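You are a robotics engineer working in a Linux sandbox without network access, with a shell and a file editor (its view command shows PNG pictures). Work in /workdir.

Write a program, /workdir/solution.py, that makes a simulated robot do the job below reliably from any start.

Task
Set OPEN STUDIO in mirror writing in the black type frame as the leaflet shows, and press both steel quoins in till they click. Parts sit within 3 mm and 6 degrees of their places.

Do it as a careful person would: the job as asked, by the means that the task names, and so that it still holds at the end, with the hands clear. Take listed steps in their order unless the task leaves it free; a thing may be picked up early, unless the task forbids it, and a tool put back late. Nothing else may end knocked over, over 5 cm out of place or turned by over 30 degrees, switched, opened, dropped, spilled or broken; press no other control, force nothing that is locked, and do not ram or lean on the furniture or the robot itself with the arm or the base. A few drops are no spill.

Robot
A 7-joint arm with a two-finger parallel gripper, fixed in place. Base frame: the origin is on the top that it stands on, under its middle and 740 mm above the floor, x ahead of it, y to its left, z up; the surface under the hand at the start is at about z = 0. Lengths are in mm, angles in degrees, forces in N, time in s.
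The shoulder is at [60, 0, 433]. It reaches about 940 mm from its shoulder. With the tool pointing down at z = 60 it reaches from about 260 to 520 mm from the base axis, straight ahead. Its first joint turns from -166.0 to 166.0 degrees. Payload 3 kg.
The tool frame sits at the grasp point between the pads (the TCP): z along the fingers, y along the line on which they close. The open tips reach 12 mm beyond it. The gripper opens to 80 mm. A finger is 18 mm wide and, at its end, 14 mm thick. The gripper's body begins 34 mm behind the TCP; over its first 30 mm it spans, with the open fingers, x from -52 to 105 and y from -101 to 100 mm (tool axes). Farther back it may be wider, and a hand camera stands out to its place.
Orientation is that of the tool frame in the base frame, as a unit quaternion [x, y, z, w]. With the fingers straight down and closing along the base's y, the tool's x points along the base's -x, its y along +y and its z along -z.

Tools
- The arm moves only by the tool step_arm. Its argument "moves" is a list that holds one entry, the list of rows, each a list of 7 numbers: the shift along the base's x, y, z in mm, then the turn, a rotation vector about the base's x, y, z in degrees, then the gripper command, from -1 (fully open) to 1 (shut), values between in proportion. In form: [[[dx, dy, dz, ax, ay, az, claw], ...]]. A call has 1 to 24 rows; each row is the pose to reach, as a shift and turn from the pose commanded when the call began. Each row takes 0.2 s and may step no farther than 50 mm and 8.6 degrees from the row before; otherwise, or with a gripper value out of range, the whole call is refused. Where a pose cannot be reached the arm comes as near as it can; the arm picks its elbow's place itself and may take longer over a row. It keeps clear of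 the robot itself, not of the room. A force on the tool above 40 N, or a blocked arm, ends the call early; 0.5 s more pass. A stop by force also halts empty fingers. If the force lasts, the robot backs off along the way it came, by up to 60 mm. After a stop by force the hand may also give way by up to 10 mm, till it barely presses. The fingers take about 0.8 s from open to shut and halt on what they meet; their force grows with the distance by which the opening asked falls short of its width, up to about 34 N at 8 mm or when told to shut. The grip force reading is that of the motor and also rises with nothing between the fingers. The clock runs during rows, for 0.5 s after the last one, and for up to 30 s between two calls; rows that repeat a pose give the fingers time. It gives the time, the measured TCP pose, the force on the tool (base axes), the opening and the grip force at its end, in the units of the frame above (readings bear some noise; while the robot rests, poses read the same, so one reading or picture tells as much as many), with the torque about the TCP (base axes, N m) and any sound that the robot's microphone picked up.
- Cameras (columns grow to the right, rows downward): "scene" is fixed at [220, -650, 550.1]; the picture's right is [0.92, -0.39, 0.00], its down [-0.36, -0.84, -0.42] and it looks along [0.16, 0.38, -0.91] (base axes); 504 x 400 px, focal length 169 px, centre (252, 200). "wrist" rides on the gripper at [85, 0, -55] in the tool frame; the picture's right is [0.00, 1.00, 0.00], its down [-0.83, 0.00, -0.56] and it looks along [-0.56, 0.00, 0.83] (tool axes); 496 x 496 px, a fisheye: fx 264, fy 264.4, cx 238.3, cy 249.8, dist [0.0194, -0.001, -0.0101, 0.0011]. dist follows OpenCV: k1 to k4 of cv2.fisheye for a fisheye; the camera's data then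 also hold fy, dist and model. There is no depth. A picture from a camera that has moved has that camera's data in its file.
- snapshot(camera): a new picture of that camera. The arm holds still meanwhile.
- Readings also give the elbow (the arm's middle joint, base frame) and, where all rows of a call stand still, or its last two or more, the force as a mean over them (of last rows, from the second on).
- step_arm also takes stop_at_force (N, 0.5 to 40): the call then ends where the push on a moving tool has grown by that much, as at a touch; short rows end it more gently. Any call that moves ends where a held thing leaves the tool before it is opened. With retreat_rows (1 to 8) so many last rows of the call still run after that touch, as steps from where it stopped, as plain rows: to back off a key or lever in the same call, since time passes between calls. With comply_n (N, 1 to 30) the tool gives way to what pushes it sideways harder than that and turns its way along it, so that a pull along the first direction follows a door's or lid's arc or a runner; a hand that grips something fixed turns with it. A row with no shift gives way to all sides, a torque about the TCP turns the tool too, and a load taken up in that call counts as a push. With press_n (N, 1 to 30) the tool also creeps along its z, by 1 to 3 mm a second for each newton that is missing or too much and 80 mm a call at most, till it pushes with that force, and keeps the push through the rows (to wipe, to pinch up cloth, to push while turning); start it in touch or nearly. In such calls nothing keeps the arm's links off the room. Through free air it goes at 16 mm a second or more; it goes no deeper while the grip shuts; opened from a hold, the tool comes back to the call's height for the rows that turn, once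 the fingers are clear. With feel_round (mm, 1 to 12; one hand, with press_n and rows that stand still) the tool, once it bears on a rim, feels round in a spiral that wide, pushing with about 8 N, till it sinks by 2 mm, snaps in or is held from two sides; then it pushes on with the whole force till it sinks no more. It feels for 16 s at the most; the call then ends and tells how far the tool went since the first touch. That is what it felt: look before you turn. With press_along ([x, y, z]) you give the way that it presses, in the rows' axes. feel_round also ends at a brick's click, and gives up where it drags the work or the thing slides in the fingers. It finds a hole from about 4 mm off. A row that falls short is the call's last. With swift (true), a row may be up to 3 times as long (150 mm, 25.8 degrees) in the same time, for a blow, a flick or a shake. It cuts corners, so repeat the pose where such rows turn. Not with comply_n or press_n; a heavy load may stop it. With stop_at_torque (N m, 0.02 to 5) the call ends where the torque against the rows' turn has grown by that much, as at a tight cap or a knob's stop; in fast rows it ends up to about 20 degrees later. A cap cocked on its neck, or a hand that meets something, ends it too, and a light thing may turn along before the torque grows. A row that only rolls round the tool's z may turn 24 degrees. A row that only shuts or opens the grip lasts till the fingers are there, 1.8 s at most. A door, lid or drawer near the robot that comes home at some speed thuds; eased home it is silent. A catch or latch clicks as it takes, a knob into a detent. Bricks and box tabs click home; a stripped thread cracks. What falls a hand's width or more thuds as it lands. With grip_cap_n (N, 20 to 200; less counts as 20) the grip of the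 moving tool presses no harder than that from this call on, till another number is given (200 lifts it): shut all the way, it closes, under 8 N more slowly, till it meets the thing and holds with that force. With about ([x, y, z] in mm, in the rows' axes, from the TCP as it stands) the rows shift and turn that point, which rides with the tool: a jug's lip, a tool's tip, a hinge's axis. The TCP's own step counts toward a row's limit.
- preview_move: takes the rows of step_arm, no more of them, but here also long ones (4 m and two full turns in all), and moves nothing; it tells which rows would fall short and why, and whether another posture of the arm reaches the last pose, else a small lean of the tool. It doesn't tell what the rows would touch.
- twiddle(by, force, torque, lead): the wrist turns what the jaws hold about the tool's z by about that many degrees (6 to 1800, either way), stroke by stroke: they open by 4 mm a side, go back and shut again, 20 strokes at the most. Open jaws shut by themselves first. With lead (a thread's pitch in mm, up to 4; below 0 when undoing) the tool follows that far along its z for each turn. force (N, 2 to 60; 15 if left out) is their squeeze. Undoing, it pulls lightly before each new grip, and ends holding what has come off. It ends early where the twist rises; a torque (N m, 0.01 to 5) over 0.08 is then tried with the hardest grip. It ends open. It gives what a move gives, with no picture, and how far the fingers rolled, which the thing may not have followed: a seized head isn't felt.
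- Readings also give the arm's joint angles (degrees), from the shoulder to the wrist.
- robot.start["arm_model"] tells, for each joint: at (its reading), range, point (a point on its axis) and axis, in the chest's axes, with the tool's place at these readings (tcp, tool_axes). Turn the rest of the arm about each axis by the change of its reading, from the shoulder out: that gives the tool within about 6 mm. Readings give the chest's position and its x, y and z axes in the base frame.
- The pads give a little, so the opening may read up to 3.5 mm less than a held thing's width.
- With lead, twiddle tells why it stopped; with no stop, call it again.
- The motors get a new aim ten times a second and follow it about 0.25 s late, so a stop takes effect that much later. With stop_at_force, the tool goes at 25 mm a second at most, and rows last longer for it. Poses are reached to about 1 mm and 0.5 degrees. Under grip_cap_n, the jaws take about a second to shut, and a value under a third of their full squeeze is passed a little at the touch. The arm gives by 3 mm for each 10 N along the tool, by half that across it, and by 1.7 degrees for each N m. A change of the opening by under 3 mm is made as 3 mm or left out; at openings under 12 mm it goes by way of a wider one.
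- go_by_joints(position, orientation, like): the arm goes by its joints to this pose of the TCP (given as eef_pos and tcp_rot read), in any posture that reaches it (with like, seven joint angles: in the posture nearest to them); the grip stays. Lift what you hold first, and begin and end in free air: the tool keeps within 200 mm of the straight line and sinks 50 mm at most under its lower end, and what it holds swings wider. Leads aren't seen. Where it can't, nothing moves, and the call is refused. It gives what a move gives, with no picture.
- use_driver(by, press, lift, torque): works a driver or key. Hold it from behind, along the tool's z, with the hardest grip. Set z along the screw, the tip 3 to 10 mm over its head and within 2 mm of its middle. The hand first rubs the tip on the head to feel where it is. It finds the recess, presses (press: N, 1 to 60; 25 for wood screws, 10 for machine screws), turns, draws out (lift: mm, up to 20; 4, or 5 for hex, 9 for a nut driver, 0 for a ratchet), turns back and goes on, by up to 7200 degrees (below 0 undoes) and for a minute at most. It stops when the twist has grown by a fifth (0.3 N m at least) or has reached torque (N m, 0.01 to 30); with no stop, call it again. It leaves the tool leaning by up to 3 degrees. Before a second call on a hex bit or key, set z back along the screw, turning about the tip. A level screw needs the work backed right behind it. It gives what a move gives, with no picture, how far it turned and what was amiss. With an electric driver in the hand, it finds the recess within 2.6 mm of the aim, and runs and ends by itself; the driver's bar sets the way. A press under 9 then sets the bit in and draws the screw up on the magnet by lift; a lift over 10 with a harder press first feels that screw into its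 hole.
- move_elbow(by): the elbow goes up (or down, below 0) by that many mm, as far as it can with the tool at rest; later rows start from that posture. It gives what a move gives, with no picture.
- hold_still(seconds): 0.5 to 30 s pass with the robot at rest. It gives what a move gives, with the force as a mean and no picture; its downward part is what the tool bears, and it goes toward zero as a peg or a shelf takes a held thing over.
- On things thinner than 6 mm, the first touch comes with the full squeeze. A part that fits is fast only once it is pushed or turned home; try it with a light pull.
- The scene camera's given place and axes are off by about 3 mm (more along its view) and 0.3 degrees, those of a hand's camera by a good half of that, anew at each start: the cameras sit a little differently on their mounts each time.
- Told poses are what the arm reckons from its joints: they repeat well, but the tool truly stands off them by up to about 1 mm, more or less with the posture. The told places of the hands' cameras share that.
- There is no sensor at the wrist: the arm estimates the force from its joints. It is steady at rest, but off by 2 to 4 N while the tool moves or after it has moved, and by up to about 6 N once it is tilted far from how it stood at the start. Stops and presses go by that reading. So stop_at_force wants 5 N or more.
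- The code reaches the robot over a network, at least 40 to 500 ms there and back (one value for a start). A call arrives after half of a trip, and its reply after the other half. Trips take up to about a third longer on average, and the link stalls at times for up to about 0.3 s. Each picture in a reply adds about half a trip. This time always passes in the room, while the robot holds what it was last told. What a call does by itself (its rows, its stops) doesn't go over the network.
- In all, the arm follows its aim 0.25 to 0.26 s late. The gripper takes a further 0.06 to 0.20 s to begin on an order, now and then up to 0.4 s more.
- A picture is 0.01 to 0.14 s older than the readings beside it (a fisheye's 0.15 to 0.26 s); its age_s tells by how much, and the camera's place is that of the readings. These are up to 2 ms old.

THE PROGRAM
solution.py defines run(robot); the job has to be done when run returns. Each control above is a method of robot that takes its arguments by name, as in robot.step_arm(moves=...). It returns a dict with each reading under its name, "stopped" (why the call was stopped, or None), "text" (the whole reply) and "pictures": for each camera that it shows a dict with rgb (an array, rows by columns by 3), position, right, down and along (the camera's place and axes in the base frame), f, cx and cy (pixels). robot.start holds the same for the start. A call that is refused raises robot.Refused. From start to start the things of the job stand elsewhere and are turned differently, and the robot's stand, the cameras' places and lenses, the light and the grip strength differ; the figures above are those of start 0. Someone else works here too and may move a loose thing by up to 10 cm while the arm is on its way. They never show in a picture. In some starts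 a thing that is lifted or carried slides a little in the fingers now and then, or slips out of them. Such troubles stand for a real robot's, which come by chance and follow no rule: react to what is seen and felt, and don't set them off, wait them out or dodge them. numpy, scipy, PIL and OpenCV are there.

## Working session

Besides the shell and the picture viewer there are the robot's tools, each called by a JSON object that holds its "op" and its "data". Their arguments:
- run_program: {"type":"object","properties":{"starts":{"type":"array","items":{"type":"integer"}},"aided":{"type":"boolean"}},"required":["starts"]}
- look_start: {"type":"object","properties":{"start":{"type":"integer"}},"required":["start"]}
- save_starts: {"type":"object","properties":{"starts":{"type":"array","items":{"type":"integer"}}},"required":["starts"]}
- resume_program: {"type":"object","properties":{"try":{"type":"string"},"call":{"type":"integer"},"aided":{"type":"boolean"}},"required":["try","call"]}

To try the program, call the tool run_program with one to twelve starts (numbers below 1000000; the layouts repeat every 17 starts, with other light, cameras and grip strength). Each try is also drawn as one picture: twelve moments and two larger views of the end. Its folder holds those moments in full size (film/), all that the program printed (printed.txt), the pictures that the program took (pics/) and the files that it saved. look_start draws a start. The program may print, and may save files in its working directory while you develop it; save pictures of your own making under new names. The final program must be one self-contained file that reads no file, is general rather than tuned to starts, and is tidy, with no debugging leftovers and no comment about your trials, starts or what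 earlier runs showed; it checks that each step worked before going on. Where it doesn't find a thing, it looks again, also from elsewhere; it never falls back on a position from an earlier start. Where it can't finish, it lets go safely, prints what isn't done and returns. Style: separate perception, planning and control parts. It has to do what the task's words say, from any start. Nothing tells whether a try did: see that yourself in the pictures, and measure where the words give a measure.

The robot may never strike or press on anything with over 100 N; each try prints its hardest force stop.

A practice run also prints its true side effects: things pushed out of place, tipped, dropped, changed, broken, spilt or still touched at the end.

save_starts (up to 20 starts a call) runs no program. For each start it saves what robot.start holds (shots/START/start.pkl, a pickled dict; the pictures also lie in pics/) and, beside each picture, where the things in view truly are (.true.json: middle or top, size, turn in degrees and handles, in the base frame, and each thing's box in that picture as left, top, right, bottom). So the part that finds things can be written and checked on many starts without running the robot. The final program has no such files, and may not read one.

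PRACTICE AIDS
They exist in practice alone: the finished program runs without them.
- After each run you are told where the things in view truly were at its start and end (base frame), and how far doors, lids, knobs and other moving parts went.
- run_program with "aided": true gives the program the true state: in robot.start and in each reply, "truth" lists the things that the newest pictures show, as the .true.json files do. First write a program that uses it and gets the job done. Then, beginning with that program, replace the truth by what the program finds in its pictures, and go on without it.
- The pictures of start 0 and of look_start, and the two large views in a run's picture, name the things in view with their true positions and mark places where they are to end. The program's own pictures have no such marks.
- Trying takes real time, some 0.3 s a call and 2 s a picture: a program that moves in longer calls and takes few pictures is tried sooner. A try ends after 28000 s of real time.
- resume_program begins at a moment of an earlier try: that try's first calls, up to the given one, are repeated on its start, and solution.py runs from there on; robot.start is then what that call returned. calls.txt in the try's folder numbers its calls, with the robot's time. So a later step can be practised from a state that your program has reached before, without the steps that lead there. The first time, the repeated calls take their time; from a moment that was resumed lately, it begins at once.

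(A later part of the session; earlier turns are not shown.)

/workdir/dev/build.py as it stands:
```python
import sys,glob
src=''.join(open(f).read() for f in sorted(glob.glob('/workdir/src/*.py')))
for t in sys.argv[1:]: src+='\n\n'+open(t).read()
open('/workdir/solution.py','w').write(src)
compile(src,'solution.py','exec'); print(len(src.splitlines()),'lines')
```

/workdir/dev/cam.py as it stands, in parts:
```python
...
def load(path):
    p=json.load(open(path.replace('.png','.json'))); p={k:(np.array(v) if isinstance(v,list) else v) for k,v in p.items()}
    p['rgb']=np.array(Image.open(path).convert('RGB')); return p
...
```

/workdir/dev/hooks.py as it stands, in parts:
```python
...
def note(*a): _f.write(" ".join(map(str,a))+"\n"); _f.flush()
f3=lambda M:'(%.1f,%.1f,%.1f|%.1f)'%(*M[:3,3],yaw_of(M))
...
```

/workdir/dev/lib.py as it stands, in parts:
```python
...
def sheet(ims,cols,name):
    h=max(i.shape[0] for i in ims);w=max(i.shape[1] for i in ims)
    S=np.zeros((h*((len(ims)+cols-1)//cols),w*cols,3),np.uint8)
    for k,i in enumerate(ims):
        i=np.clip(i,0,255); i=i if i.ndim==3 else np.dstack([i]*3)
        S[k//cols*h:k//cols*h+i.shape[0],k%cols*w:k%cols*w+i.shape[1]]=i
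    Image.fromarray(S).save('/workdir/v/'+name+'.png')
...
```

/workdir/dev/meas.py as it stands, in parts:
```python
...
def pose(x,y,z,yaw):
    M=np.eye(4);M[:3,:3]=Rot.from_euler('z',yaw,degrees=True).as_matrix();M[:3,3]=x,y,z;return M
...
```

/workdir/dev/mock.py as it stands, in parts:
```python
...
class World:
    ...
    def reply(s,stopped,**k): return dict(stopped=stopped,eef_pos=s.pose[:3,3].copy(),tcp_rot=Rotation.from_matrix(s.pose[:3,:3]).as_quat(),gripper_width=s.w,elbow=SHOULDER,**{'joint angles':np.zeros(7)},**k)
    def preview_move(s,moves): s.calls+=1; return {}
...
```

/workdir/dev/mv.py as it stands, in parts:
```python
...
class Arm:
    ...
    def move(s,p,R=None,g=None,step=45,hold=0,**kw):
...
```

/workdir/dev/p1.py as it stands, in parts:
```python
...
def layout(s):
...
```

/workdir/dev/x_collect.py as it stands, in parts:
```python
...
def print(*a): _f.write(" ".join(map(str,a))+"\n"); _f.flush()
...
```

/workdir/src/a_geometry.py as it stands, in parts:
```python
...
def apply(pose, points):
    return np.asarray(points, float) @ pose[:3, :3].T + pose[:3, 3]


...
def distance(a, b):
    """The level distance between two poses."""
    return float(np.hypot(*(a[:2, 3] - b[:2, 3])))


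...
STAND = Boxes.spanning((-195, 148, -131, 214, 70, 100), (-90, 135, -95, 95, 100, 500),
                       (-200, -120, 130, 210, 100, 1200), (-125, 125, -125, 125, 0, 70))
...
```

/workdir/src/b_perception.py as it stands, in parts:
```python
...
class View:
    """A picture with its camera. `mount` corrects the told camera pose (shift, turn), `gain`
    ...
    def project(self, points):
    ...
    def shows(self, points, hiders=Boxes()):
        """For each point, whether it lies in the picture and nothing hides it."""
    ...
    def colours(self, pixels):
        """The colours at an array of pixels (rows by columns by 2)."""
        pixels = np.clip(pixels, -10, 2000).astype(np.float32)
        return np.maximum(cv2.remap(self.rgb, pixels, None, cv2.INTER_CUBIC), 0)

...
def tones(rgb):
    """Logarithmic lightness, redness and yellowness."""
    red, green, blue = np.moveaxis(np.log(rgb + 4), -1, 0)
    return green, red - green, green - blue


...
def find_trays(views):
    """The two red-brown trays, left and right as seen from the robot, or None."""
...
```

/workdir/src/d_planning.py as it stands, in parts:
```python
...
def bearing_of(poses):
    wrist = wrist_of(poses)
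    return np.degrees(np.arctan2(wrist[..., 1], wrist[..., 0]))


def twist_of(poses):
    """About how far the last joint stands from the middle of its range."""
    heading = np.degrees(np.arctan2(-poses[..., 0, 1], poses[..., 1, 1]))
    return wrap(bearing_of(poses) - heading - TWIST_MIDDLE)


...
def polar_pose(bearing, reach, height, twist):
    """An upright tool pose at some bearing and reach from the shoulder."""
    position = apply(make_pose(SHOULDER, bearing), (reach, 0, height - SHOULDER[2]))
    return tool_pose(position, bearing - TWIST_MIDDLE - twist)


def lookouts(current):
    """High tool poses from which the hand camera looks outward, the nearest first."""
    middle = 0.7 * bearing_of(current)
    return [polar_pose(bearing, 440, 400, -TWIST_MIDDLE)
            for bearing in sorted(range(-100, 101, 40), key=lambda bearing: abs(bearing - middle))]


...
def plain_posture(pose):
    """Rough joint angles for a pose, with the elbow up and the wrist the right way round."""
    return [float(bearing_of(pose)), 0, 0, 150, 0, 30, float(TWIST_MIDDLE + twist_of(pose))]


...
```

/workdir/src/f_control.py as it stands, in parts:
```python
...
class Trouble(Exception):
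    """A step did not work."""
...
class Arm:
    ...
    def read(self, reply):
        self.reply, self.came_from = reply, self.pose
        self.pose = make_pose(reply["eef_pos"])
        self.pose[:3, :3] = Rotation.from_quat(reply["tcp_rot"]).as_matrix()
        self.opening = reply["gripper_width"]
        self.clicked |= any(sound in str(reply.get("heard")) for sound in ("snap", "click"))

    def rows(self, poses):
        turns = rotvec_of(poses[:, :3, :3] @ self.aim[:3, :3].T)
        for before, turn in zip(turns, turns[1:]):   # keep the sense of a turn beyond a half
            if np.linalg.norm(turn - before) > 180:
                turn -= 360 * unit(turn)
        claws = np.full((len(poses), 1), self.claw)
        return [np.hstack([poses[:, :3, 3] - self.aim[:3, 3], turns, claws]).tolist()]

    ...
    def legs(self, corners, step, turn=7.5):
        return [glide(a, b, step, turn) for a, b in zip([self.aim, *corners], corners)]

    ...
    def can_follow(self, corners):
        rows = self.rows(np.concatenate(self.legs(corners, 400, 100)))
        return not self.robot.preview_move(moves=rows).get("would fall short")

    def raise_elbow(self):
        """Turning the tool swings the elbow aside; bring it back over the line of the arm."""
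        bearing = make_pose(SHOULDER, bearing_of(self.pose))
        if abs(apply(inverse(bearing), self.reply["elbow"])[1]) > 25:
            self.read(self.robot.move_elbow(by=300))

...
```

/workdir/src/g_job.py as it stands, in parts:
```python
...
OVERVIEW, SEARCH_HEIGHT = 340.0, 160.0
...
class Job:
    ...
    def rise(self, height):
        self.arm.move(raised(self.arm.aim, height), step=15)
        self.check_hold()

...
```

```bash
cd /workdir; cat > dev/u3.py <<'E'
exec(open('/workdir/dev/p1.py').read().split("if __name__")[0])
import os
L={k:layout(k) for k in range(17)}
out=[]
for s in sorted(map(int,os.listdir('shots'))):
    st=pickle.load(open(f'shots/{s}/start.pkl','rb')); v=View(st['pictures']['scene']); B=L[s%17]
    t=find_trays([v]); err=max(distance(a,b) for a,b in zip(t,B.trays)) if t else -1
    g=np.array(list(product(range(-100,101,10),range(-100,101,10),[5.])))
    ring=np.array([(x,y,0.) for x,y in product(range(-170,171,5),repeat=2) if 145<max(abs(x),abs(y))])
    def tone(P):
        P=P[v.shows(P,STAND)]
        return np.median(tones(v.colours(v.project(P)[None])[0]),1) if len(P) else np.zeros(3)
    a,b=[tone(apply(T,g)) for T in B.trays]; c=tone(np.vstack([apply(T,ring) for T in B.trays]))
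    rgb=v.rgb.reshape(-1,3); m=rgb.min(1); w=np.median(rgb[(m>=np.percentile(m[rgb.max(1)<250],97))&(rgb.max(1)<250)],0)
    print(s,s%17,'err %.0f'%err,'trays',a[1:],b[1:],'table',c[1:],'white',np.array(tones(w)[1:]),'mean',np.array(tones(rgb.mean(0))[1:]),'FAIL' if not 0<=err<60 else '')
E
OMP_NUM_THREADS=1 python3 dev/u3.py > u3.txt; grep -c . u3.txt; grep FAIL u3.txt | cut -c1-150; head -20 u3.txt
```

```text
136
72 4 err -1 trays [0.27 0.16] [0.12 0.04] table [0.05 0.07] white [0.01 0.01] mean [0.05 0.06] FAIL
102 0 err -1 trays [0.26 0.24] [0.11 0.13] table [0.05 0.15] white [0.02 0.07] mean [0.08 0.14] FAIL
140 4 err -1 trays [0.24 0.14] [ 0.07 -0.01] table [0.04 0.06] white [-0.   -0.01] mean [0.05 0.05] FAIL
158 5 err -1 trays [0.27 0.23] [0.09 0.05] table [0.04 0.09] white [0.   0.02] mean [0.04 0.07] FAIL
161 8 err -1 trays [0.33 0.28] [0.18 0.11] table [0.08 0.15] white [0.01 0.02] mean [0.08 0.1 ] FAIL
320 14 err -1 trays [0.16 0.18] [0.18 0.12] table [-0.1   0.03] white [-0.15 -0.08] mean [-0.09  0.  ] FAIL
411 3 err -1 trays [0.28 0.25] [0.17 0.15] table [0.03 0.11] white [0.   0.03] mean [0.04 0.09] FAIL
413 5 err -1 trays [0.3  0.25] [0.16 0.14] table [0.05 0.13] white [0.   0.03] mean [0.05 0.1 ] FAIL
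417 9 err -1 trays [0.26 0.16] [0.12 0.01] table [0.01 0.06] white [-0.03 -0.04] mean [-0.01  0.  ] FAIL
558 14 err -1 trays [0.22 0.23] [0.12 0.09] table [-0.12  0.02] white [-0.15 -0.05] mean [-0.11  0.01] FAIL
0 0 err 5 trays [0.36 0.3 ] [0.4  0.31] table [0.09 0.18] white [0.03 0.04] mean [0.11 0.16] 
1 1 err 7 trays [0.39 0.27] [0.35 0.2 ] table [0.08 0.13] white [0.02 0.02] mean [0.08 0.08] 
2 2 err 10 trays [0.42 0.31] [0.37 0.26] table [0.08 0.15] white [0.01 0.01] mean [0.11 0.13] 
3 3 err 4 trays [0.41 0.27] [0.27 0.11] table [0.11 0.15] white [0.04 0.04] mean [0.11 0.1 ] 
4 4 err 7 trays [0.35 0.28] [0.38 0.26] table [0.09 0.17] white [0.03 0.04] mean [0.11 0.14] 
5 5 err 16 trays [0.32 0.25] [0.29 0.24] table [0.07 0.13] white [0.05 0.08] mean [0.11 0.15] 
6 6 err 12 trays [0.39 0.29] [0.36 0.2 ] table [0.09 0.14] white [0. 0.] mean [0.07 0.08] 
7 7 err 7 trays [0.38 0.25] [0.34 0.21] table [0.09 0.12] white [0.03 0.01] mean [0.08 0.07] 
8 8 err 13 trays [0.32 0.28] [0.38 0.27] table [0.07 0.15] white [0.01 0.02] mean [0.08 0.12] 
9 9 err 12 trays [0.42 0.37] [0.39 0.26] table [0.09 0.15] white [ 0. -0.] mean [0.08 0.09] 
10 10 err 9 trays [0.39 0.28] [0.37 0.23] table [0.09 0.14] white [0.03 0.02] mean [0.09 0.09] 
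11 11 err 13 trays [0.39 0.27] [0.37 0.23] table [0.11 0.16] white [0.05 0.05] mean [0.13 0.13] 
12 12 err 11 trays [0.36 0.26] [0.39 0.24] table [0.07 0.09] white [ 0.01 -0.01] mean [0.09 0.07] 
13 13 err 4 trays [0.28 0.16] [0.23 0.1 ] table [0.   0.05] white [-0.03 -0.03] mean [0.02 0.03] 
14 14 err 10 trays [0.37 0.31] [0.38 0.28] table [0.08 0.17] white [0.01 0.03] mean [0.1  0.13] 
15 15 err 9 trays [0.34 0.21] [0.28 0.12] table [0.04 0.06] white [0.   0.01] mean [0.05 0.04] 
16 16 err 7 trays [0.35 0.29] [0.33 0.24] table [0.05 0.13] white [-0.01  0.  ] mean [0.04 0.09] 
72 4 err -1 trays [0.27 0.16] [0.12 0.04] table [0.05 0.07] white [0.01 0.01] mean [0.05 0.06] FAIL
100 15 err 13 trays [0.34 0.34] [0.4  0.31] table [0.08 0.17] white [0.01 0.02] mean [0.08 0.12] 
101 16 err 21 trays [0.38 0.35] [0.3  0.23] table [0.04 0.13] white [-0.03 -0.01] mean [0.04 0.08] 
```

```bash
cd /workdir; cat > dev/x_exp.py <<'E'
def _sv(j):
    a=j.arm; r=j.robot
    j.rise(max(0.0, OVERVIEW - a.pose[2, 3]))
    b=bearing_of(a.pose)
    for sw,reach in product((0,-15,-30,-50,-70),(360,420,480)):
        p=polar_pose(b+sw,reach,340,twist_of(a.pose)+sw)
        note(sw,reach,f3(p),a.can_follow([p]))
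    a.raise_elbow(); note(a.reply['text'][:900]); note(a.reply['joint angles'],a.reply['elbow'])
    for p in lookouts(a.pose): note('lookout',f3(p),a.can_follow([p]))
    raise Trouble('end')
Job.survey=_sv
E
python3 dev/build.py dev/hooks.py dev/x_exp.py
```

```text
2362 lines
```

{"op": "run_program", "data": {"starts": [320], "aided": true}}

```text
start 320: the program ran to its end; ended at 7 s after 24 calls; force stops 0; side effects: none; picture: runs/042_start320/film.png
truly, at the start (base frame, mm): type frame middle [99.0, 534.0, 9.0], turned 44.0 degrees; leaf block middle [-25.0, 421.0, 17.0], turned 45.0 degrees; letter o block middle [-81.0, 364.0, 17.0], turned 44.0 degrees; letter p block middle [-6.0, 317.0, 17.0], turned 0.0 degrees; letter e block middle [-81.0, 477.0, 17.0], turned 49.0 degrees; letter n block middle [-138.0, 421.0, 17.0], turned 40.0 degrees; leaf block middle [290.0, 615.0, 17.0], turned 45.0 degrees; letter s block middle [32.0, 364.0, 17.0], turned 49.0 degrees; letter t block middle [-138.0, 308.0, 17.0], turned 41.0 degrees; letter u block middle [423.0, 629.0, 12.0], turned -67.0 degrees; letter d block middle [-194.0, 364.0, 17.0], turned 46.0 degrees; letter i block middle [-81.0, 251.0, 17.0], turned 40.0 degrees; letter o block middle [404.0, 730.0, 17.0], turned 163.0 degrees; narrow spacer bar middle [290.0, 707.0, 13.0], turned 45.0 degrees; wide spacer bar middle [255.0, 742.0, 13.0], turned 45.0 degrees; spring quoin middle [177.0, 742.0, 14.0], turned 45.0 degrees
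truly, at the end (base frame, mm): type frame middle [99.0, 534.0, 9.0], turned 44.0 degrees; leaf block middle [-25.0, 421.0, 17.0], turned 45.0 degrees; letter o block middle [-81.0, 364.0, 17.0], turned 44.0 degrees; letter p block middle [-6.0, 317.0, 17.0], turned 0.0 degrees; letter e block middle [-81.0, 477.0, 17.0], turned 49.0 degrees; letter n block middle [-138.0, 421.0, 17.0], turned 40.0 degrees; leaf block middle [290.0, 615.0, 17.0], turned 45.0 degrees; letter s block middle [32.0, 364.0, 17.0], turned 49.0 degrees; letter t block middle [-138.0, 308.0, 17.0], turned 41.0 degrees; letter u block middle [423.0, 629.0, 12.0], turned -67.0 degrees; letter d block middle [-194.0, 364.0, 17.0], turned 46.0 degrees; letter i block middle [-81.0, 251.0, 17.0], turned 40.0 degrees; letter o block middle [404.0, 730.0, 17.0], turned 163.0 degrees; narrow spacer bar middle [290.0, 707.0, 13.0], turned 45.0 degrees; wide spacer bar middle [255.0, 742.0, 13.0], turned 45.0 degrees; spring quoin middle [177.0, 742.0, 14.0], turned 45.0 degrees
Stopped: end.
Not done: leaf, O, P, E, N, leaf, narrow spacer, S, T, U, D, I, O, wide spacer, quoin, quoin
```

```bash
cd /workdir; python3 dev/build.py; cut -c1-260 $(ls -d runs/*_start320 | tail -1)/dev.txt | head -70
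```

```text
2258 lines
1  1s rise -92.5,321.7,340.1 f -0.1,0.6,-1.0 w 80.0   
0 360 (-93.7,325.5,340.0|-180.0) True
0 420 (-119.3,379.8,340.0|-180.0) True
0 480 (-144.9,434.1,340.0|-180.0) True
5  PREVIEW would fall short: row 1 (row 1: the arm would meet the robot's body; short by 24.0 mm and 0.0 degrees; another posture of the arm reaches the last pose)
-15 360 (-4.2,354.2,340.0|-180.0) False
6  PREVIEW would fall short: row 1 (row 1: the arm would meet the robot's body; short by 50.0 mm and 0.0 degrees; another posture of the arm reaches the last pose)
-15 420 (-14.9,413.3,340.0|-180.0) False
7  PREVIEW would fall short: row 1 (row 1: the arm would meet the robot's body; short by 81.0 mm and 0.0 degrees; another posture of the arm reaches the last pose)
-15 480 (-25.6,472.3,340.0|-180.0) False
8  PREVIEW would fall short: row 1 (row 1: the arm would meet the robot's body; short by 116.0 mm and 0.0 degrees; another posture of the arm reaches the last pose)
-30 360 (89.7,358.8,340.0|-180.0) False
9  PREVIEW would fall short: row 1 (row 1: the arm would meet the robot's body; short by 147.0 mm and 0.0 degrees; another posture of the arm reaches the last pose)
-30 420 (94.6,418.6,340.0|-180.0) False
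10  PREVIEW would fall short: row 1 (row 1: the arm would meet the robot's body; short by 186.0 mm and 0.0 degrees; another posture of the arm reaches the last pose)
-30 480 (99.5,478.4,340.0|-180.0) False
11  PREVIEW would fall short: row 1 (row 1: the arm would meet the robot's body; short by 227.0 mm and 0.0 degrees; another posture of the arm reaches the last pose)
-50 360 (210.6,327.0,340.0|-180.0) False
12  PREVIEW would fall short: row 1 (row 1: the arm would meet the robot's body; short by 262.0 mm and 0.0 degrees; another posture of the arm reaches the last pose)
-50 420 (235.7,381.5,340.0|-180.0) False
13  PREVIEW would fall short: row 1 (row 1: the arm would meet the robot's body; short by 302.0 mm and 0.0 degrees; another posture of the arm reaches the last pose)
-50 480 (260.8,436.0,340.0|-180.0) False
14  PREVIEW would fall short: row 1, 2 (row 1: the arm would meet the robot's body; short by 122.0 mm and 0.0 degrees; another posture of the arm reaches the last pose)
-70 360 (313.3,255.8,340.0|-180.0) False
15  PREVIEW would fall short: row 1, 2 (row 1: the arm would meet the robot's body; short by 146.0 mm and 0.0 degrees; another posture of the arm reaches the last pose)
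-70 420 (355.6,298.4,340.0|-180.0) False
16  PREVIEW would fall short: row 1, 2 (row 1: the arm would meet the robot's body; short by 172.0 mm and 0.0 degrees; another posture of the arm reaches the last pose)
-70 480 (397.8,341.0,340.0|-180.0) False
17  4s move_elbow -92.6,321.7,340.0 f -0.1,0.6,-0.9 w 80.0   
clock: 4.4
eef_pos: [-92.6, 321.7, 340.0]
tcp_rot: [0.0, 1.0, -0.001, -0.001]
wrist_force: [-0.1, 0.6, -0.9]
wrist_torque: [-0.1, -0.19, -0.09]
gripper_width: 80.0
grasp_force: 0.1
joint angles: [52.4, -54.5, 63.6, 155.7, 52.1, 67.8, 75.8]
elbow: [-143.0, -142.0, 645.8]
out of reach, approached as far as the arm can: row 1
chest position: [-0.2, 0.1, 433.1]
chest axes: [[1.0, 0.0, 0.0], [0.0, 1.0, 0.0], [0.0, 0.0, 1.0]]
[52.4, -54.5, 63.6, 155.7, 52.1, 67.8, 75.8] [-143.0, -142.0, 645.8]
18  PREVIEW would fall short: row 2 (row 2: the arm would meet the robot's body; short by 72.0 mm and 49.0 degrees; another posture of the arm reaches the last pose)
lookout (-16.4,433.3,400.0|-80.0) False
19  PREVIEW would fall short: row 1 (row 1: the arm would meet the robot's body; short by 310.0 mm and 49.0 degrees; another posture of the arm reaches the last pose)
lookout (280.0,381.1,400.0|-120.0) False
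20  PREVIEW would fall short: row 1, 2 (row 1: the arm would meet the robot's body; short by 221.0 mm and 8.0 degrees; another posture of the arm reaches the last pose)
lookout (473.5,150.5,400.0|-160.0) False
21  PREVIEW would fall short: row 1, 2 (row 1: the arm would meet the robot's body; short by 347.0 mm and 10.0 degrees; another posture of the arm reaches the last pose)
lookout (473.5,-150.5,400.0|160.0) False
22  PREVIEW would fall short: row 1, 2 (row 1: the arm would meet the robot's body; short by 399.0 mm and 30.0 degrees; another posture of the arm reaches the last pose)
lookout (280.0,-381.1,400.0|120.0) False
23  PREVIEW would fall short: row 1, 2, 3 (row 1: the arm would meet the robot's body; short by 254.0 mm and 87.0 degrees; another posture of the arm reaches the last pose)
lookout (-16.4,-433.3,400.0|80.0) False
TROUBLE end
24  6s rise -92.6,321.7,340.0 f 0.0,0.6,-0.9 w 80.0   
```

```bash
cd /workdir; grep -n "BACKGROUND =" -B2 -A4 src/a_geometry.py; cat > dev/x_exp.py <<'E'
def _sv(j):
    a=j.arm; r=j.robot
    j.rise(max(0.0, OVERVIEW - a.pose[2, 3]))
    b=bearing_of(a.pose)
    if a.pose[0,3]<-90:
        p=polar_pose(b,460,400,twist_of(a.pose)); note(a.can_follow([p])); a.move(p); note(a.reply['joint angles'],a.reply['elbow'])
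        for p in lookouts(a.pose)[:2]: note('lookout',f3(p),a.can_follow([p]))
        a.raise_elbow(); note(a.reply['joint angles'],a.reply['elbow'])
        for p in lookouts(a.pose)[:2]: note('lookout',f3(p),a.can_follow([p]))
    else:
        for p in lookouts(a.pose)[:2]:
            try:
                a.read(r.go_by_joints(position=p[:3, 3].tolist(), like=plain_posture(p),orientation=Rotation.from_matrix(p[:3, :3]).as_quat().tolist())); a.aim=a.pose
                note(a.reply['text'][:900]); break
            except r.Refused as e: note('refused',e)
        for p in lookouts(a.pose)[:3]: note('lookout',f3(p),a.can_follow([p]))
    raise Trouble('end')
Job.survey=_sv
E
python3 dev/build.py dev/hooks.py dev/x_exp.py
```

```text
232-LEAFLET_SHEET = Boxes.spanning((-LEAFLET_HALF, LEAFLET_HALF, 0, LEAFLET_LENGTH, -20, 0))
233-# The leaflet, and the strips beside it where odds and ends may lie.
234:BACKGROUND = LEAFLET_SHEET.at(LEAFLET_FACE) + Boxes.spanning(
235-    (-700, -LEAFLET_HALF - 60, 40, 300, 0, 80), (LEAFLET_HALF + 60, 700, 40, 300, 0, 80))
2369 lines
```

{"op": "run_program", "data": {"starts": [320,541], "aided": true}}

```text
start 320: the program ran to its end; ended at 6 s after 9 calls; force stops 0; side effects: none; picture: runs/043_start320/film.png
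truly, at the start (base frame, mm): type frame middle [99.0, 534.0, 9.0], turned 44.0 degrees; leaf block middle [-25.0, 421.0, 17.0], turned 45.0 degrees; letter o block middle [-81.0, 364.0, 17.0], turned 44.0 degrees; letter p block middle [-6.0, 317.0, 17.0], turned 0.0 degrees; letter e block middle [-81.0, 477.0, 17.0], turned 49.0 degrees; letter n block middle [-138.0, 421.0, 17.0], turned 40.0 degrees; leaf block middle [290.0, 615.0, 17.0], turned 45.0 degrees; letter s block middle [32.0, 364.0, 17.0], turned 49.0 degrees; letter t block middle [-138.0, 308.0, 17.0], turned 41.0 degrees; letter u block middle [423.0, 629.0, 12.0], turned -67.0 degrees; letter d block middle [-194.0, 364.0, 17.0], turned 46.0 degrees; letter i block middle [-81.0, 251.0, 17.0], turned 40.0 degrees; letter o block middle [404.0, 730.0, 17.0], turned 163.0 degrees; narrow spacer bar middle [290.0, 707.0, 13.0], turned 45.0 degrees; wide spacer bar middle [255.0, 742.0, 13.0], turned 45.0 degrees; spring quoin middle [177.0, 742.0, 14.0], turned 45.0 degrees
truly, at the end (base frame, mm): type frame middle [99.0, 534.0, 9.0], turned 44.0 degrees; leaf block middle [-25.0, 421.0, 17.0], turned 45.0 degrees; letter o block middle [-81.0, 364.0, 17.0], turned 44.0 degrees; letter p block middle [-6.0, 317.0, 17.0], turned 0.0 degrees; letter e block middle [-81.0, 477.0, 17.0], turned 49.0 degrees; letter n block middle [-138.0, 421.0, 17.0], turned 40.0 degrees; leaf block middle [290.0, 615.0, 17.0], turned 45.0 degrees; letter s block middle [32.0, 364.0, 17.0], turned 49.0 degrees; letter t block middle [-138.0, 308.0, 17.0], turned 41.0 degrees; letter u block middle [423.0, 629.0, 12.0], turned -67.0 degrees; letter d block middle [-194.0, 364.0, 17.0], turned 46.0 degrees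; letter i block middle [-81.0, 251.0, 17.0], turned 40.0 degrees; letter o block middle [404.0, 730.0, 17.0], turned 163.0 degrees; narrow spacer bar middle [290.0, 707.0, 13.0], turned 45.0 degrees; wide spacer bar middle [255.0, 742.0, 13.0], turned 45.0 degrees; spring quoin middle [177.0, 742.0, 14.0], turned 45.0 degrees
Stopped: end.
Not done: leaf, O, P, E, N, leaf, narrow spacer, S, T, U, D, I, O, wide spacer, quoin, quoin

start 541: the program ran to its end; ended at 4 s after 7 calls; force stops 0; side effects: none; picture: runs/043_start541/film.png
truly, at the start (base frame, mm): type frame middle [99.0, 534.0, 9.0], turned 44.0 degrees; leaf block middle [-25.0, 421.0, 17.0], turned 45.0 degrees; letter o block middle [-81.0, 364.0, 17.0], turned 44.0 degrees; letter p block middle [-6.0, 317.0, 17.0], turned 0.0 degrees; letter e block middle [-81.0, 477.0, 17.0], turned 49.0 degrees; letter n block middle [-138.0, 421.0, 17.0], turned 40.0 degrees; leaf block middle [290.0, 615.0, 17.0], turned 45.0 degrees; letter s block middle [32.0, 364.0, 17.0], turned 49.0 degrees; letter t block middle [-138.0, 308.0, 17.0], turned 41.0 degrees; letter u block middle [423.0, 629.0, 12.0], turned -67.0 degrees; letter d block middle [-194.0, 364.0, 17.0], turned 46.0 degrees; letter i block middle [-81.0, 251.0, 17.0], turned 40.0 degrees; letter o block middle [404.0, 730.0, 17.0], turned 163.0 degrees; narrow spacer bar middle [290.0, 707.0, 13.0], turned 45.0 degrees; wide spacer bar middle [255.0, 742.0, 13.0], turned 45.0 degrees; spring quoin middle [177.0, 742.0, 14.0], turned 45.0 degrees
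truly, at the end (base frame, mm): type frame middle [99.0, 534.0, 9.0], turned 44.0 degrees; leaf block middle [-25.0, 421.0, 17.0], turned 45.0 degrees; letter o block middle [-81.0, 364.0, 17.0], turned 44.0 degrees; letter p block middle [-6.0, 317.0, 17.0], turned 0.0 degrees; letter e block middle [-81.0, 477.0, 17.0], turned 49.0 degrees; letter n block middle [-138.0, 421.0, 17.0], turned 40.0 degrees; leaf block middle [290.0, 615.0, 17.0], turned 45.0 degrees; letter s block middle [32.0, 364.0, 17.0], turned 49.0 degrees; letter t block middle [-138.0, 308.0, 17.0], turned 41.0 degrees; letter u block middle [423.0, 629.0, 12.0], turned -67.0 degrees; letter d block middle [-194.0, 364.0, 17.0], turned 46.0 degrees; letter i block middle [-81.0, 251.0, 17.0], turned 40.0 degrees; letter o block middle [404.0, 730.0, 17.0], turned 163.0 degrees; narrow spacer bar middle [290.0, 707.0, 13.0], turned 45.0 degrees; wide spacer bar middle [255.0, 742.0, 13.0], turned 45.0 degrees; spring quoin middle [177.0, 742.0, 14.0], turned 45.0 degrees
Stopped: end.
Not done: leaf, O, P, E, N, leaf, narrow spacer, S, T, U, D, I, O, wide spacer, quoin, quoin
```

```bash
cd /workdir; python3 dev/build.py; for s in 320 541; do cut -c1-260 $(ls -d runs/*_start$s | tail -1)/dev.txt | head -40; done
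```

```text
2258 lines
1  1s rise -92.4,321.6,340.2 f -0.3,0.7,-1.4 w 80.0   
True
3  3s _run_module_as_main -136.5,416.5,400.3 f -1.0,-0.2,0.9 w 80.0   
[29.1, -59.6, 71.3, 132.8, 55.6, 82.0, 73.7] [-204.9, -58.2, 615.9]
4  PREVIEW would fall short: row 2 (row 2: the arm would meet the robot's body; short by 40.0 mm and 33.0 degrees; another posture of the arm reaches the last pose)
lookout (-16.4,433.3,400.0|-80.0) False
5  PREVIEW would fall short: row 1, 2 (row 1: the arm would meet the robot's body; short by 145.0 mm and 21.0 degrees; another posture of the arm reaches the last pose)
lookout (280.0,381.1,400.0|-120.0) False
6  4s move_elbow -136.4,416.3,400.3 f -1.0,-0.1,0.9 w 80.0   
[29.2, -59.6, 71.3, 132.9, 55.6, 81.9, 73.7] [-203.9, -57.9, 616.0]
7  PREVIEW would fall short: row 2 (row 2: the arm would meet the robot's body; short by 40.0 mm and 33.0 degrees; another posture of the arm reaches the last pose)
lookout (-16.4,433.3,400.0|-80.0) False
8  PREVIEW would fall short: row 1, 2 (row 1: the arm would meet the robot's body; short by 145.0 mm and 21.0 degrees; another posture of the arm reaches the last pose)
lookout (280.0,381.1,400.0|-120.0) False
TROUBLE end
9  6s rise -136.4,416.3,400.3 f -1.0,-0.2,0.9 w 80.0   
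1  2s rise -87.9,323.6,340.2 f 1.9,-2.8,-0.9 w 79.9   
refused it found no way there; nothing moved
refused it found no way there; nothing moved
2  PREVIEW would fall short: row 2 (row 2: the arm would meet the robot's body; short by 74.0 mm and 52.0 degrees; another posture of the arm reaches the last pose)
lookout (-16.4,433.3,400.0|-80.0) False
3  PREVIEW would fall short: row 1 (row 1: the arm would meet the robot's body; short by 318.0 mm and 51.0 degrees; another posture of the arm reaches the last pose)
lookout (280.0,381.1,400.0|-120.0) False
4  PREVIEW would fall short: row 1, 2 (row 1: the arm would meet the robot's body; short by 220.0 mm and 8.0 degrees; another posture of the arm reaches the last pose)
lookout (473.5,150.5,400.0|-160.0) False
TROUBLE end
5  4s rise -87.9,323.6,340.2 f 1.8,-2.9,-1.0 w 79.9   
```

```bash
cd /workdir; ls runs/043_start320/film | head -20; cat > dev/u4.py <<'E'
exec(open('/workdir/dev/lib.py').read())
import os
ims=[]
for s in (320,541,592,728,14,711):
    st=pickle.load(open(f'shots/{s}/start.pkl','rb')); ims.append(cv2.resize(st['pictures']['scene']['rgb'],None,fx=1,fy=1))
f=sorted(glob.glob('runs/043_start320/film/*'))
ims+= [np.array(Image.open(x).convert('RGB')) for x in (f[0],f[5],f[11])]
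sheet(ims,3,'post')
E
python3 dev/u4.py
```

```text
00_0s.png
01_0s.png
02_0s.png
03_6s.png
04_6s.png
05_6s.png
06_6s.png
07_6s.png
08_6s.png
09_6s.png
10_6s.png
11_6s.png
```

View /workdir/v/post.png

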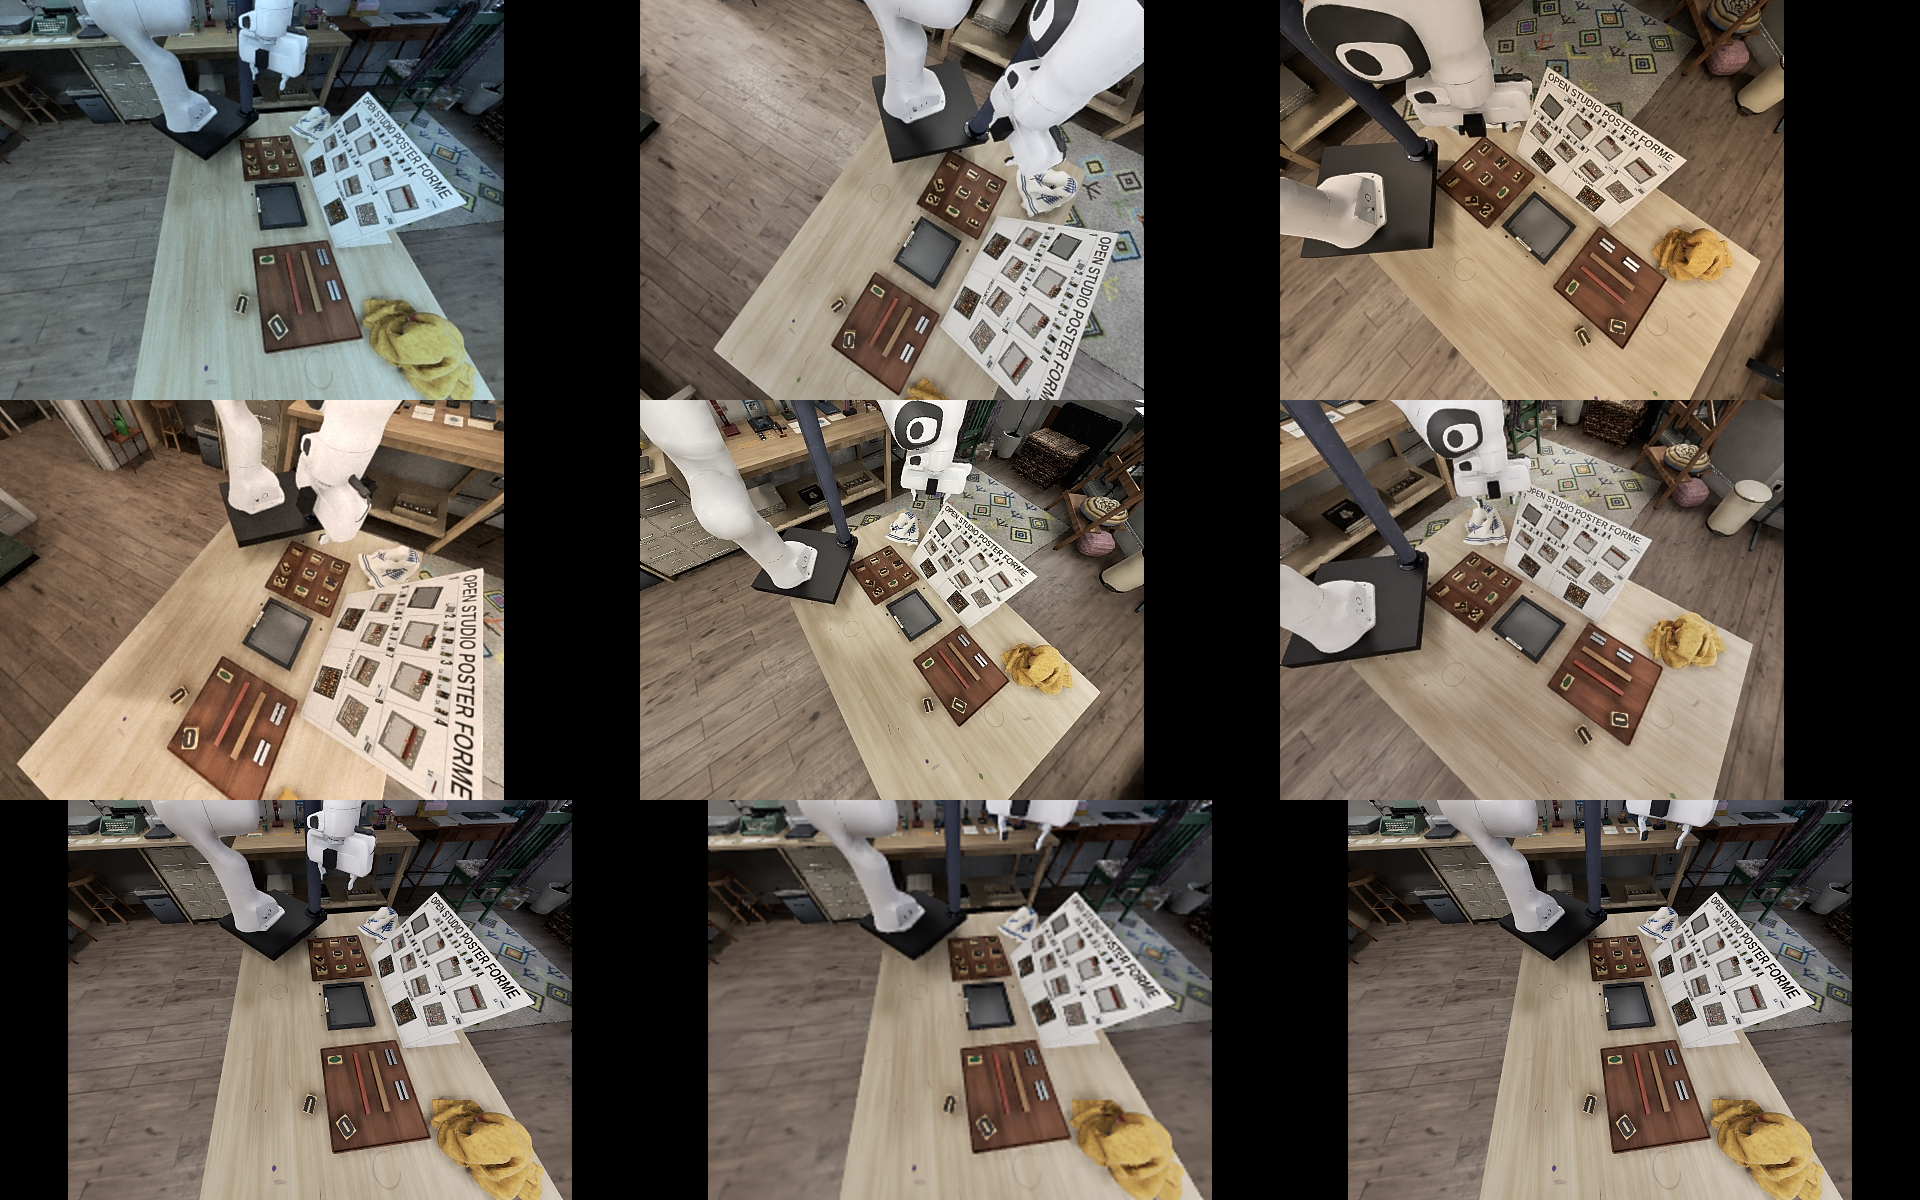

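```bash
cd /workdir; cat > dev/u5.py <<'E'
exec(open('/workdir/dev/lib.py').read())
ims=[]
for s in (320,541,592,14,711,116,0,1):
    st=pickle.load(open(f'shots/{s}/start.pkl','rb')); v=View(st['pictures']['scene']); im=np.ascontiguousarray(cv2.resize(v.picture['rgb'],None,fx=1,fy=1))
    for z in range(100,1000,50):
        p=v.project(np.array([-160,170,z],float))
        if abs(p).max()<2000: cv2.circle(im,tuple(p.astype(int)),2,(255,0,0) if z%250 else (0,255,0),-1)
    m=st['arm_model']; pts=np.array(m['point'])+(0,0,433)
    for a,b in zip(pts[1:],pts[2:]):
        for t in np.linspace(0,1,8):
            p=v.project(a+t*(b-a))
            if abs(p).max()<2000: cv2.circle(im,tuple(p.astype(int)),1,(0,0,255),-1)
    ims.append(im); print(s,pts[3],pts[4],st['chest position'])
sheet(ims,4,'post')
E
python3 dev/u5.py
```

```text
320 [-140.3 -121.4  660.6] [-115.2  237.8  503.7] [-0.2, 0.1, 433.1]
541 [-141.7 -122.8  658.7] [-111.5  239.2  509.2] [-0.1, 0.0, 433.0]
592 [ -4.   11.4 753.1] [-56.6 331.6 531.9] [0.1, 0.0, 433.1]
14 [-22.7 125.8 722.8] [-170.   433.7  528.4] [-0.1, 0.1, 433.0]
711 [-28.6 128.3 720. ] [-163.2  404.2  475.1] [0.1, -0.2, 432.9]
116 [ 74.8  90.3 746.6] [129.2 422.2 543.7] [-0.0, -0.1, 433.1]
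0 [109.5 -64.  749.5] [ 302.6 -313.2  515.2] [0.0, -0.1, 432.9]
1 [150.6  52.7 742.4] [422.1 211.1 507. ] [-0.1, -0.0, 433.0]
```

View /workdir/v/post.png

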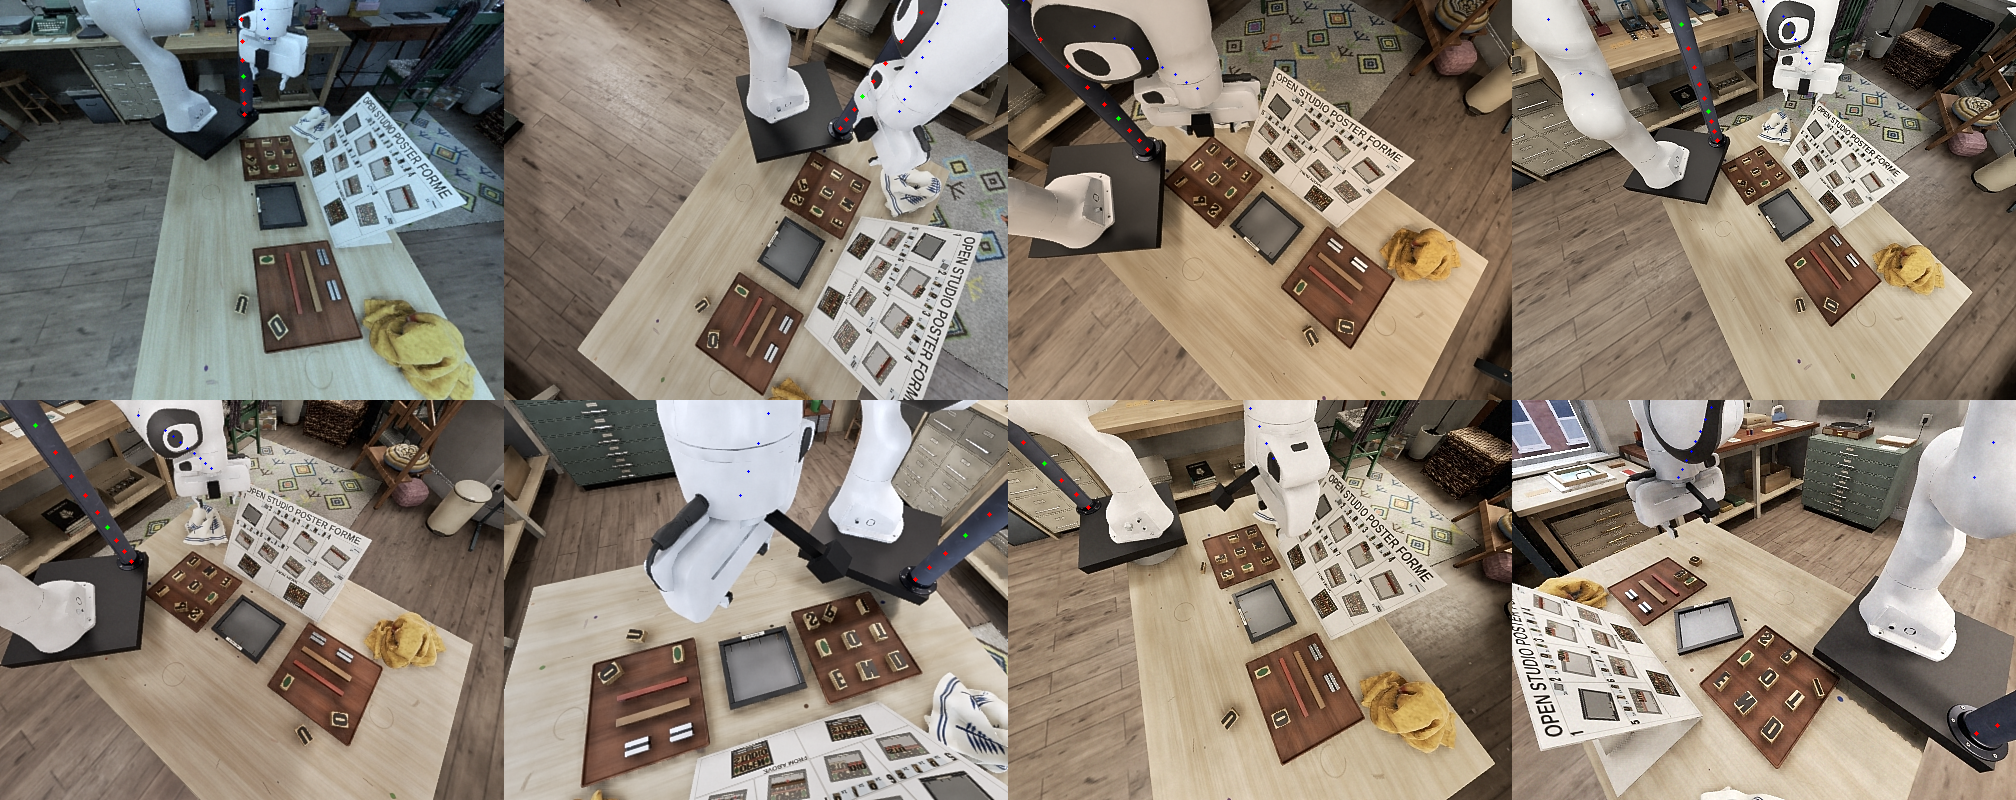

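```bash
cd /workdir; cat > dev/x_exp.py <<'E'
def _sv(j):
    a=j.arm; r=j.robot
    b=bearing_of(a.pose); goal=lookouts(a.pose)[1]
    def pv(c):
        t=r.preview_move(moves=a.rows(np.concatenate(a.legs(c,400,100)))); return t.get('would fall short')
    for sw,dt in product((-20,0,15),(0,-70,70)):
        line=[]
        for z in (150,240,340,450,560):
            s=''
            for reach in (360,440,520,600):
                p=polar_pose(b+sw,reach,z,twist_of(a.pose)+sw+dt)
                s+='.' if pv([p]) else 'o' if pv([p,goal]) else 'Y'
            line.append('%d:%s'%(z,s))
        note(sw,dt,*line)
    note(twist_of(a.pose))
    raise Trouble('end')
Job.survey=_sv
E
python3 dev/build.py dev/hooks.py dev/x_exp.py
```

```text
2368 lines
```

{"op": "run_program", "data": {"starts": [320], "aided": true}}

```text
start 320: the program ran to its end; ended at 37 s after 254 calls; force stops 0; side effects: none; picture: runs/044_start320/film.png
truly, at the start (base frame, mm): type frame middle [99.0, 534.0, 9.0], turned 44.0 degrees; leaf block middle [-25.0, 421.0, 17.0], turned 45.0 degrees; letter o block middle [-81.0, 364.0, 17.0], turned 44.0 degrees; letter p block middle [-6.0, 317.0, 17.0], turned 0.0 degrees; letter e block middle [-81.0, 477.0, 17.0], turned 49.0 degrees; letter n block middle [-138.0, 421.0, 17.0], turned 40.0 degrees; leaf block middle [290.0, 615.0, 17.0], turned 45.0 degrees; letter s block middle [32.0, 364.0, 17.0], turned 49.0 degrees; letter t block middle [-138.0, 308.0, 17.0], turned 41.0 degrees; letter u block middle [423.0, 629.0, 12.0], turned -67.0 degrees; letter d block middle [-194.0, 364.0, 17.0], turned 46.0 degrees; letter i block middle [-81.0, 251.0, 17.0], turned 40.0 degrees; letter o block middle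 [404.0, 730.0, 17.0], turned 163.0 degrees; narrow spacer bar middle [290.0, 707.0, 13.0], turned 45.0 degrees; wide spacer bar middle [255.0, 742.0, 13.0], turned 45.0 degrees; spring quoin middle [177.0, 742.0, 14.0], turned 45.0 degrees
truly, at the end (base frame, mm): type frame middle [99.0, 534.0, 9.0], turned 44.0 degrees; leaf block middle [-25.0, 421.0, 17.0], turned 45.0 degrees; letter o block middle [-81.0, 364.0, 17.0], turned 44.0 degrees; letter p block middle [-6.0, 317.0, 17.0], turned 0.0 degrees; letter e block middle [-81.0, 477.0, 17.0], turned 49.0 degrees; letter n block middle [-138.0, 421.0, 17.0], turned 40.0 degrees; leaf block middle [290.0, 615.0, 17.0], turned 45.0 degrees; letter s block middle [32.0, 364.0, 17.0], turned 49.0 degrees; letter t block middle [-138.0, 308.0, 17.0], turned 41.0 degrees; letter u block middle [423.0, 629.0, 12.0], turned -67.0 degrees; letter d block middle [-194.0, 364.0, 17.0], turned 46.0 degrees; letter i block middle [-81.0, 251.0, 17.0], turned 40.0 degrees; letter o block middle [404.0, 730.0, 17.0], turned 163.0 degrees; narrow spacer bar middle [290.0, 707.0, 13.0], turned 45.0 degrees; wide spacer bar middle [255.0, 742.0, 13.0], turned 45.0 degrees; spring quoin middle [177.0, 742.0, 14.0], turned 45.0 degrees
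Stopped: end.
Not done: leaf, O, P, E, N, leaf, narrow spacer, S, T, U, D, I, O, wide spacer, quoin, quoin
```

```bash
cd /workdir; python3 dev/build.py; for s in 320; do cut -c1-260 $(ls -d runs/*_start$s | tail -1)/dev.txt | head -40; done
```

```text
2258 lines
1  PREVIEW would fall short: row 1 (row 1: the arm would meet the robot's body; short by 84.0 mm and 0.0 degrees; another posture of the arm reaches the last pose)
2  PREVIEW would fall short: row 1 (row 1: the arm would meet the robot's body; short by 120.0 mm and 0.0 degrees; another posture of the arm reaches the last pose)
3  PREVIEW would fall short: row 1 (row 1: the arm would meet the robot's body; short by 166.0 mm and 0.0 degrees; another posture of the arm reaches the last pose)
4  PREVIEW would fall short: row 1 (row 1: the arm would meet the robot's body; short by 220.0 mm and 0.0 degrees; another posture of the arm reaches the last pose)
5  PREVIEW would fall short: row 1 (row 1: the arm would meet the robot's body; short by 57.0 mm and 0.0 degrees; another posture of the arm reaches the last pose)
6  PREVIEW would fall short: row 1 (row 1: the arm would meet the robot's body; short by 96.0 mm and 0.0 degrees; another posture of the arm reaches the last pose)
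7  PREVIEW would fall short: row 1 (row 1: the arm would meet the robot's body; short by 149.0 mm and 0.0 degrees; another posture of the arm reaches the last pose)
8  PREVIEW would fall short: row 1 (row 1: the arm would meet the robot's body; short by 209.0 mm and 0.0 degrees; another posture of the arm reaches the last pose)
9  PREVIEW would fall short: row 1 (row 1: the arm would meet the robot's body; short by 55.0 mm and 0.0 degrees; another posture of the arm reaches the last pose)
10  PREVIEW would fall short: row 1 (row 1: the arm would meet the robot's body; short by 94.0 mm and 0.0 degrees; another posture of the arm reaches the last pose)
11  PREVIEW would fall short: row 1 (row 1: the arm would meet the robot's body; short by 147.0 mm and 0.0 degrees; another posture of the arm reaches the last pose)
12  PREVIEW would fall short: row 1 (row 1: the arm would meet the robot's body; short by 208.0 mm and 0.0 degrees; another posture of the arm reaches the last pose)
13  PREVIEW would fall short: row 1 (row 1: the arm would meet the robot's body; short by 99.0 mm and 0.0 degrees; another posture of the arm reaches the last pose)
14  PREVIEW would fall short: row 1 (row 1: the arm would meet the robot's body; short by 132.0 mm and 0.0 degrees; another posture of the arm reaches the last pose)
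15  PREVIEW would fall short: row 1 (row 1: the arm would meet the robot's body; short by 180.0 mm and 0.0 degrees; another posture of the arm reaches the last pose)
16  PREVIEW would fall short: row 1 (row 1: the arm would meet the robot's body; short by 236.0 mm and 0.0 degrees; another posture of the arm reaches the last pose)
17  PREVIEW would fall short: row 1 (row 1: the arm would meet the robot's body; short by 143.0 mm and 0.0 degrees; another posture of the arm reaches the last pose)
18  PREVIEW would fall short: row 1 (row 1: the arm would meet the robot's body; short by 186.0 mm and 0.0 degrees; another posture of the arm reaches the last pose)
19  PREVIEW would fall short: row 1 (row 1: the arm would meet the robot's body; short by 232.0 mm and 0.0 degrees; another posture of the arm reaches the last pose)
20  PREVIEW would fall short: row 1 (row 1: the arm would meet the robot's body; short by 281.0 mm and 0.0 degrees; another posture of the arm reaches the last pose)
-20 0 150:.... 240:.... 340:.... 450:.... 560:....
21  PREVIEW would fall short: row 1 (row 1: the arm would meet the robot's body; short by 84.0 mm and 30.0 degrees; another posture of the arm reaches the last pose)
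22  PREVIEW would fall short: row 1 (row 1: the arm would meet the robot's body; short by 121.0 mm and 39.0 degrees; another posture of the arm reaches the last pose)
23  PREVIEW would fall short: row 1 (row 1: the arm would meet the robot's body; short by 167.0 mm and 44.0 degrees; another posture of the arm reaches the last pose)
24  PREVIEW would fall short: row 1 (row 1: the arm would meet the robot's body; short by 218.0 mm and 47.0 degrees; another posture of the arm reaches the last pose)
25  PREVIEW would fall short: row 1 (row 1: the arm would meet the robot's body; short by 60.0 mm and 30.0 degrees; another posture of the arm reaches the last pose)
26  PREVIEW would fall short: row 1 (row 1: the arm would meet the robot's body; short by 95.0 mm and 39.0 degrees; another posture of the arm reaches the last pose)
27  PREVIEW would fall short: row 1 (row 1: the arm would meet the robot's body; short by 144.0 mm and 44.0 degrees; another posture of the arm reaches the last pose)
28  PREVIEW would fall short: row 1 (row 1: the arm would meet the robot's body; short by 208.0 mm and 49.0 degrees; another posture of the arm reaches the last pose)
29  PREVIEW would fall short: row 1 (row 1: the arm would meet the robot's body; short by 59.0 mm and 31.0 degrees; another posture of the arm reaches the last pose)
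30  PREVIEW would fall short: row 1 (row 1: the arm would meet the robot's body; short by 93.0 mm and 39.0 degrees; another posture of the arm reaches the last pose)
31  PREVIEW would fall short: row 1 (row 1: the arm would meet the robot's body; short by 142.0 mm and 44.0 degrees; another posture of the arm reaches the last pose)
32  PREVIEW would fall short: row 1 (row 1: the arm would meet the robot's body; short by 208.0 mm and 50.0 degrees; another posture of the arm reaches the last pose)
33  PREVIEW would fall short: row 1 (row 1: the arm would meet the robot's body; short by 98.0 mm and 34.0 degrees; another posture of the arm reaches the last pose)
34  PREVIEW would fall short: row 1 (row 1: the arm would meet the robot's body; short by 136.0 mm and 43.0 degrees; another posture of the arm reaches the last pose)
35  PREVIEW would fall short: row 1 (row 1: the arm would meet the robot's body; short by 179.0 mm and 46.0 degrees; another posture of the arm reaches the last pose)
36  PREVIEW would fall short: row 1 (row 1: the arm would meet the robot's body; short by 229.0 mm and 49.0 degrees; another posture of the arm reaches the last pose)
37  PREVIEW would fall short: row 1 (row 1: the arm would meet the robot's body; short by 140.0 mm and 34.0 degrees; another posture of the arm reaches the last pose)
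38  PREVIEW would fall short: row 1 (row 1: the arm would meet the robot's body; short by 183.0 mm and 42.0 degrees; another posture of the arm reaches the last pose)
39  PREVIEW would fall short: row 1 (row 1: the arm would meet the robot's body; short by 229.0 mm and 47.0 degrees; another posture of the arm reaches the last pose)
```

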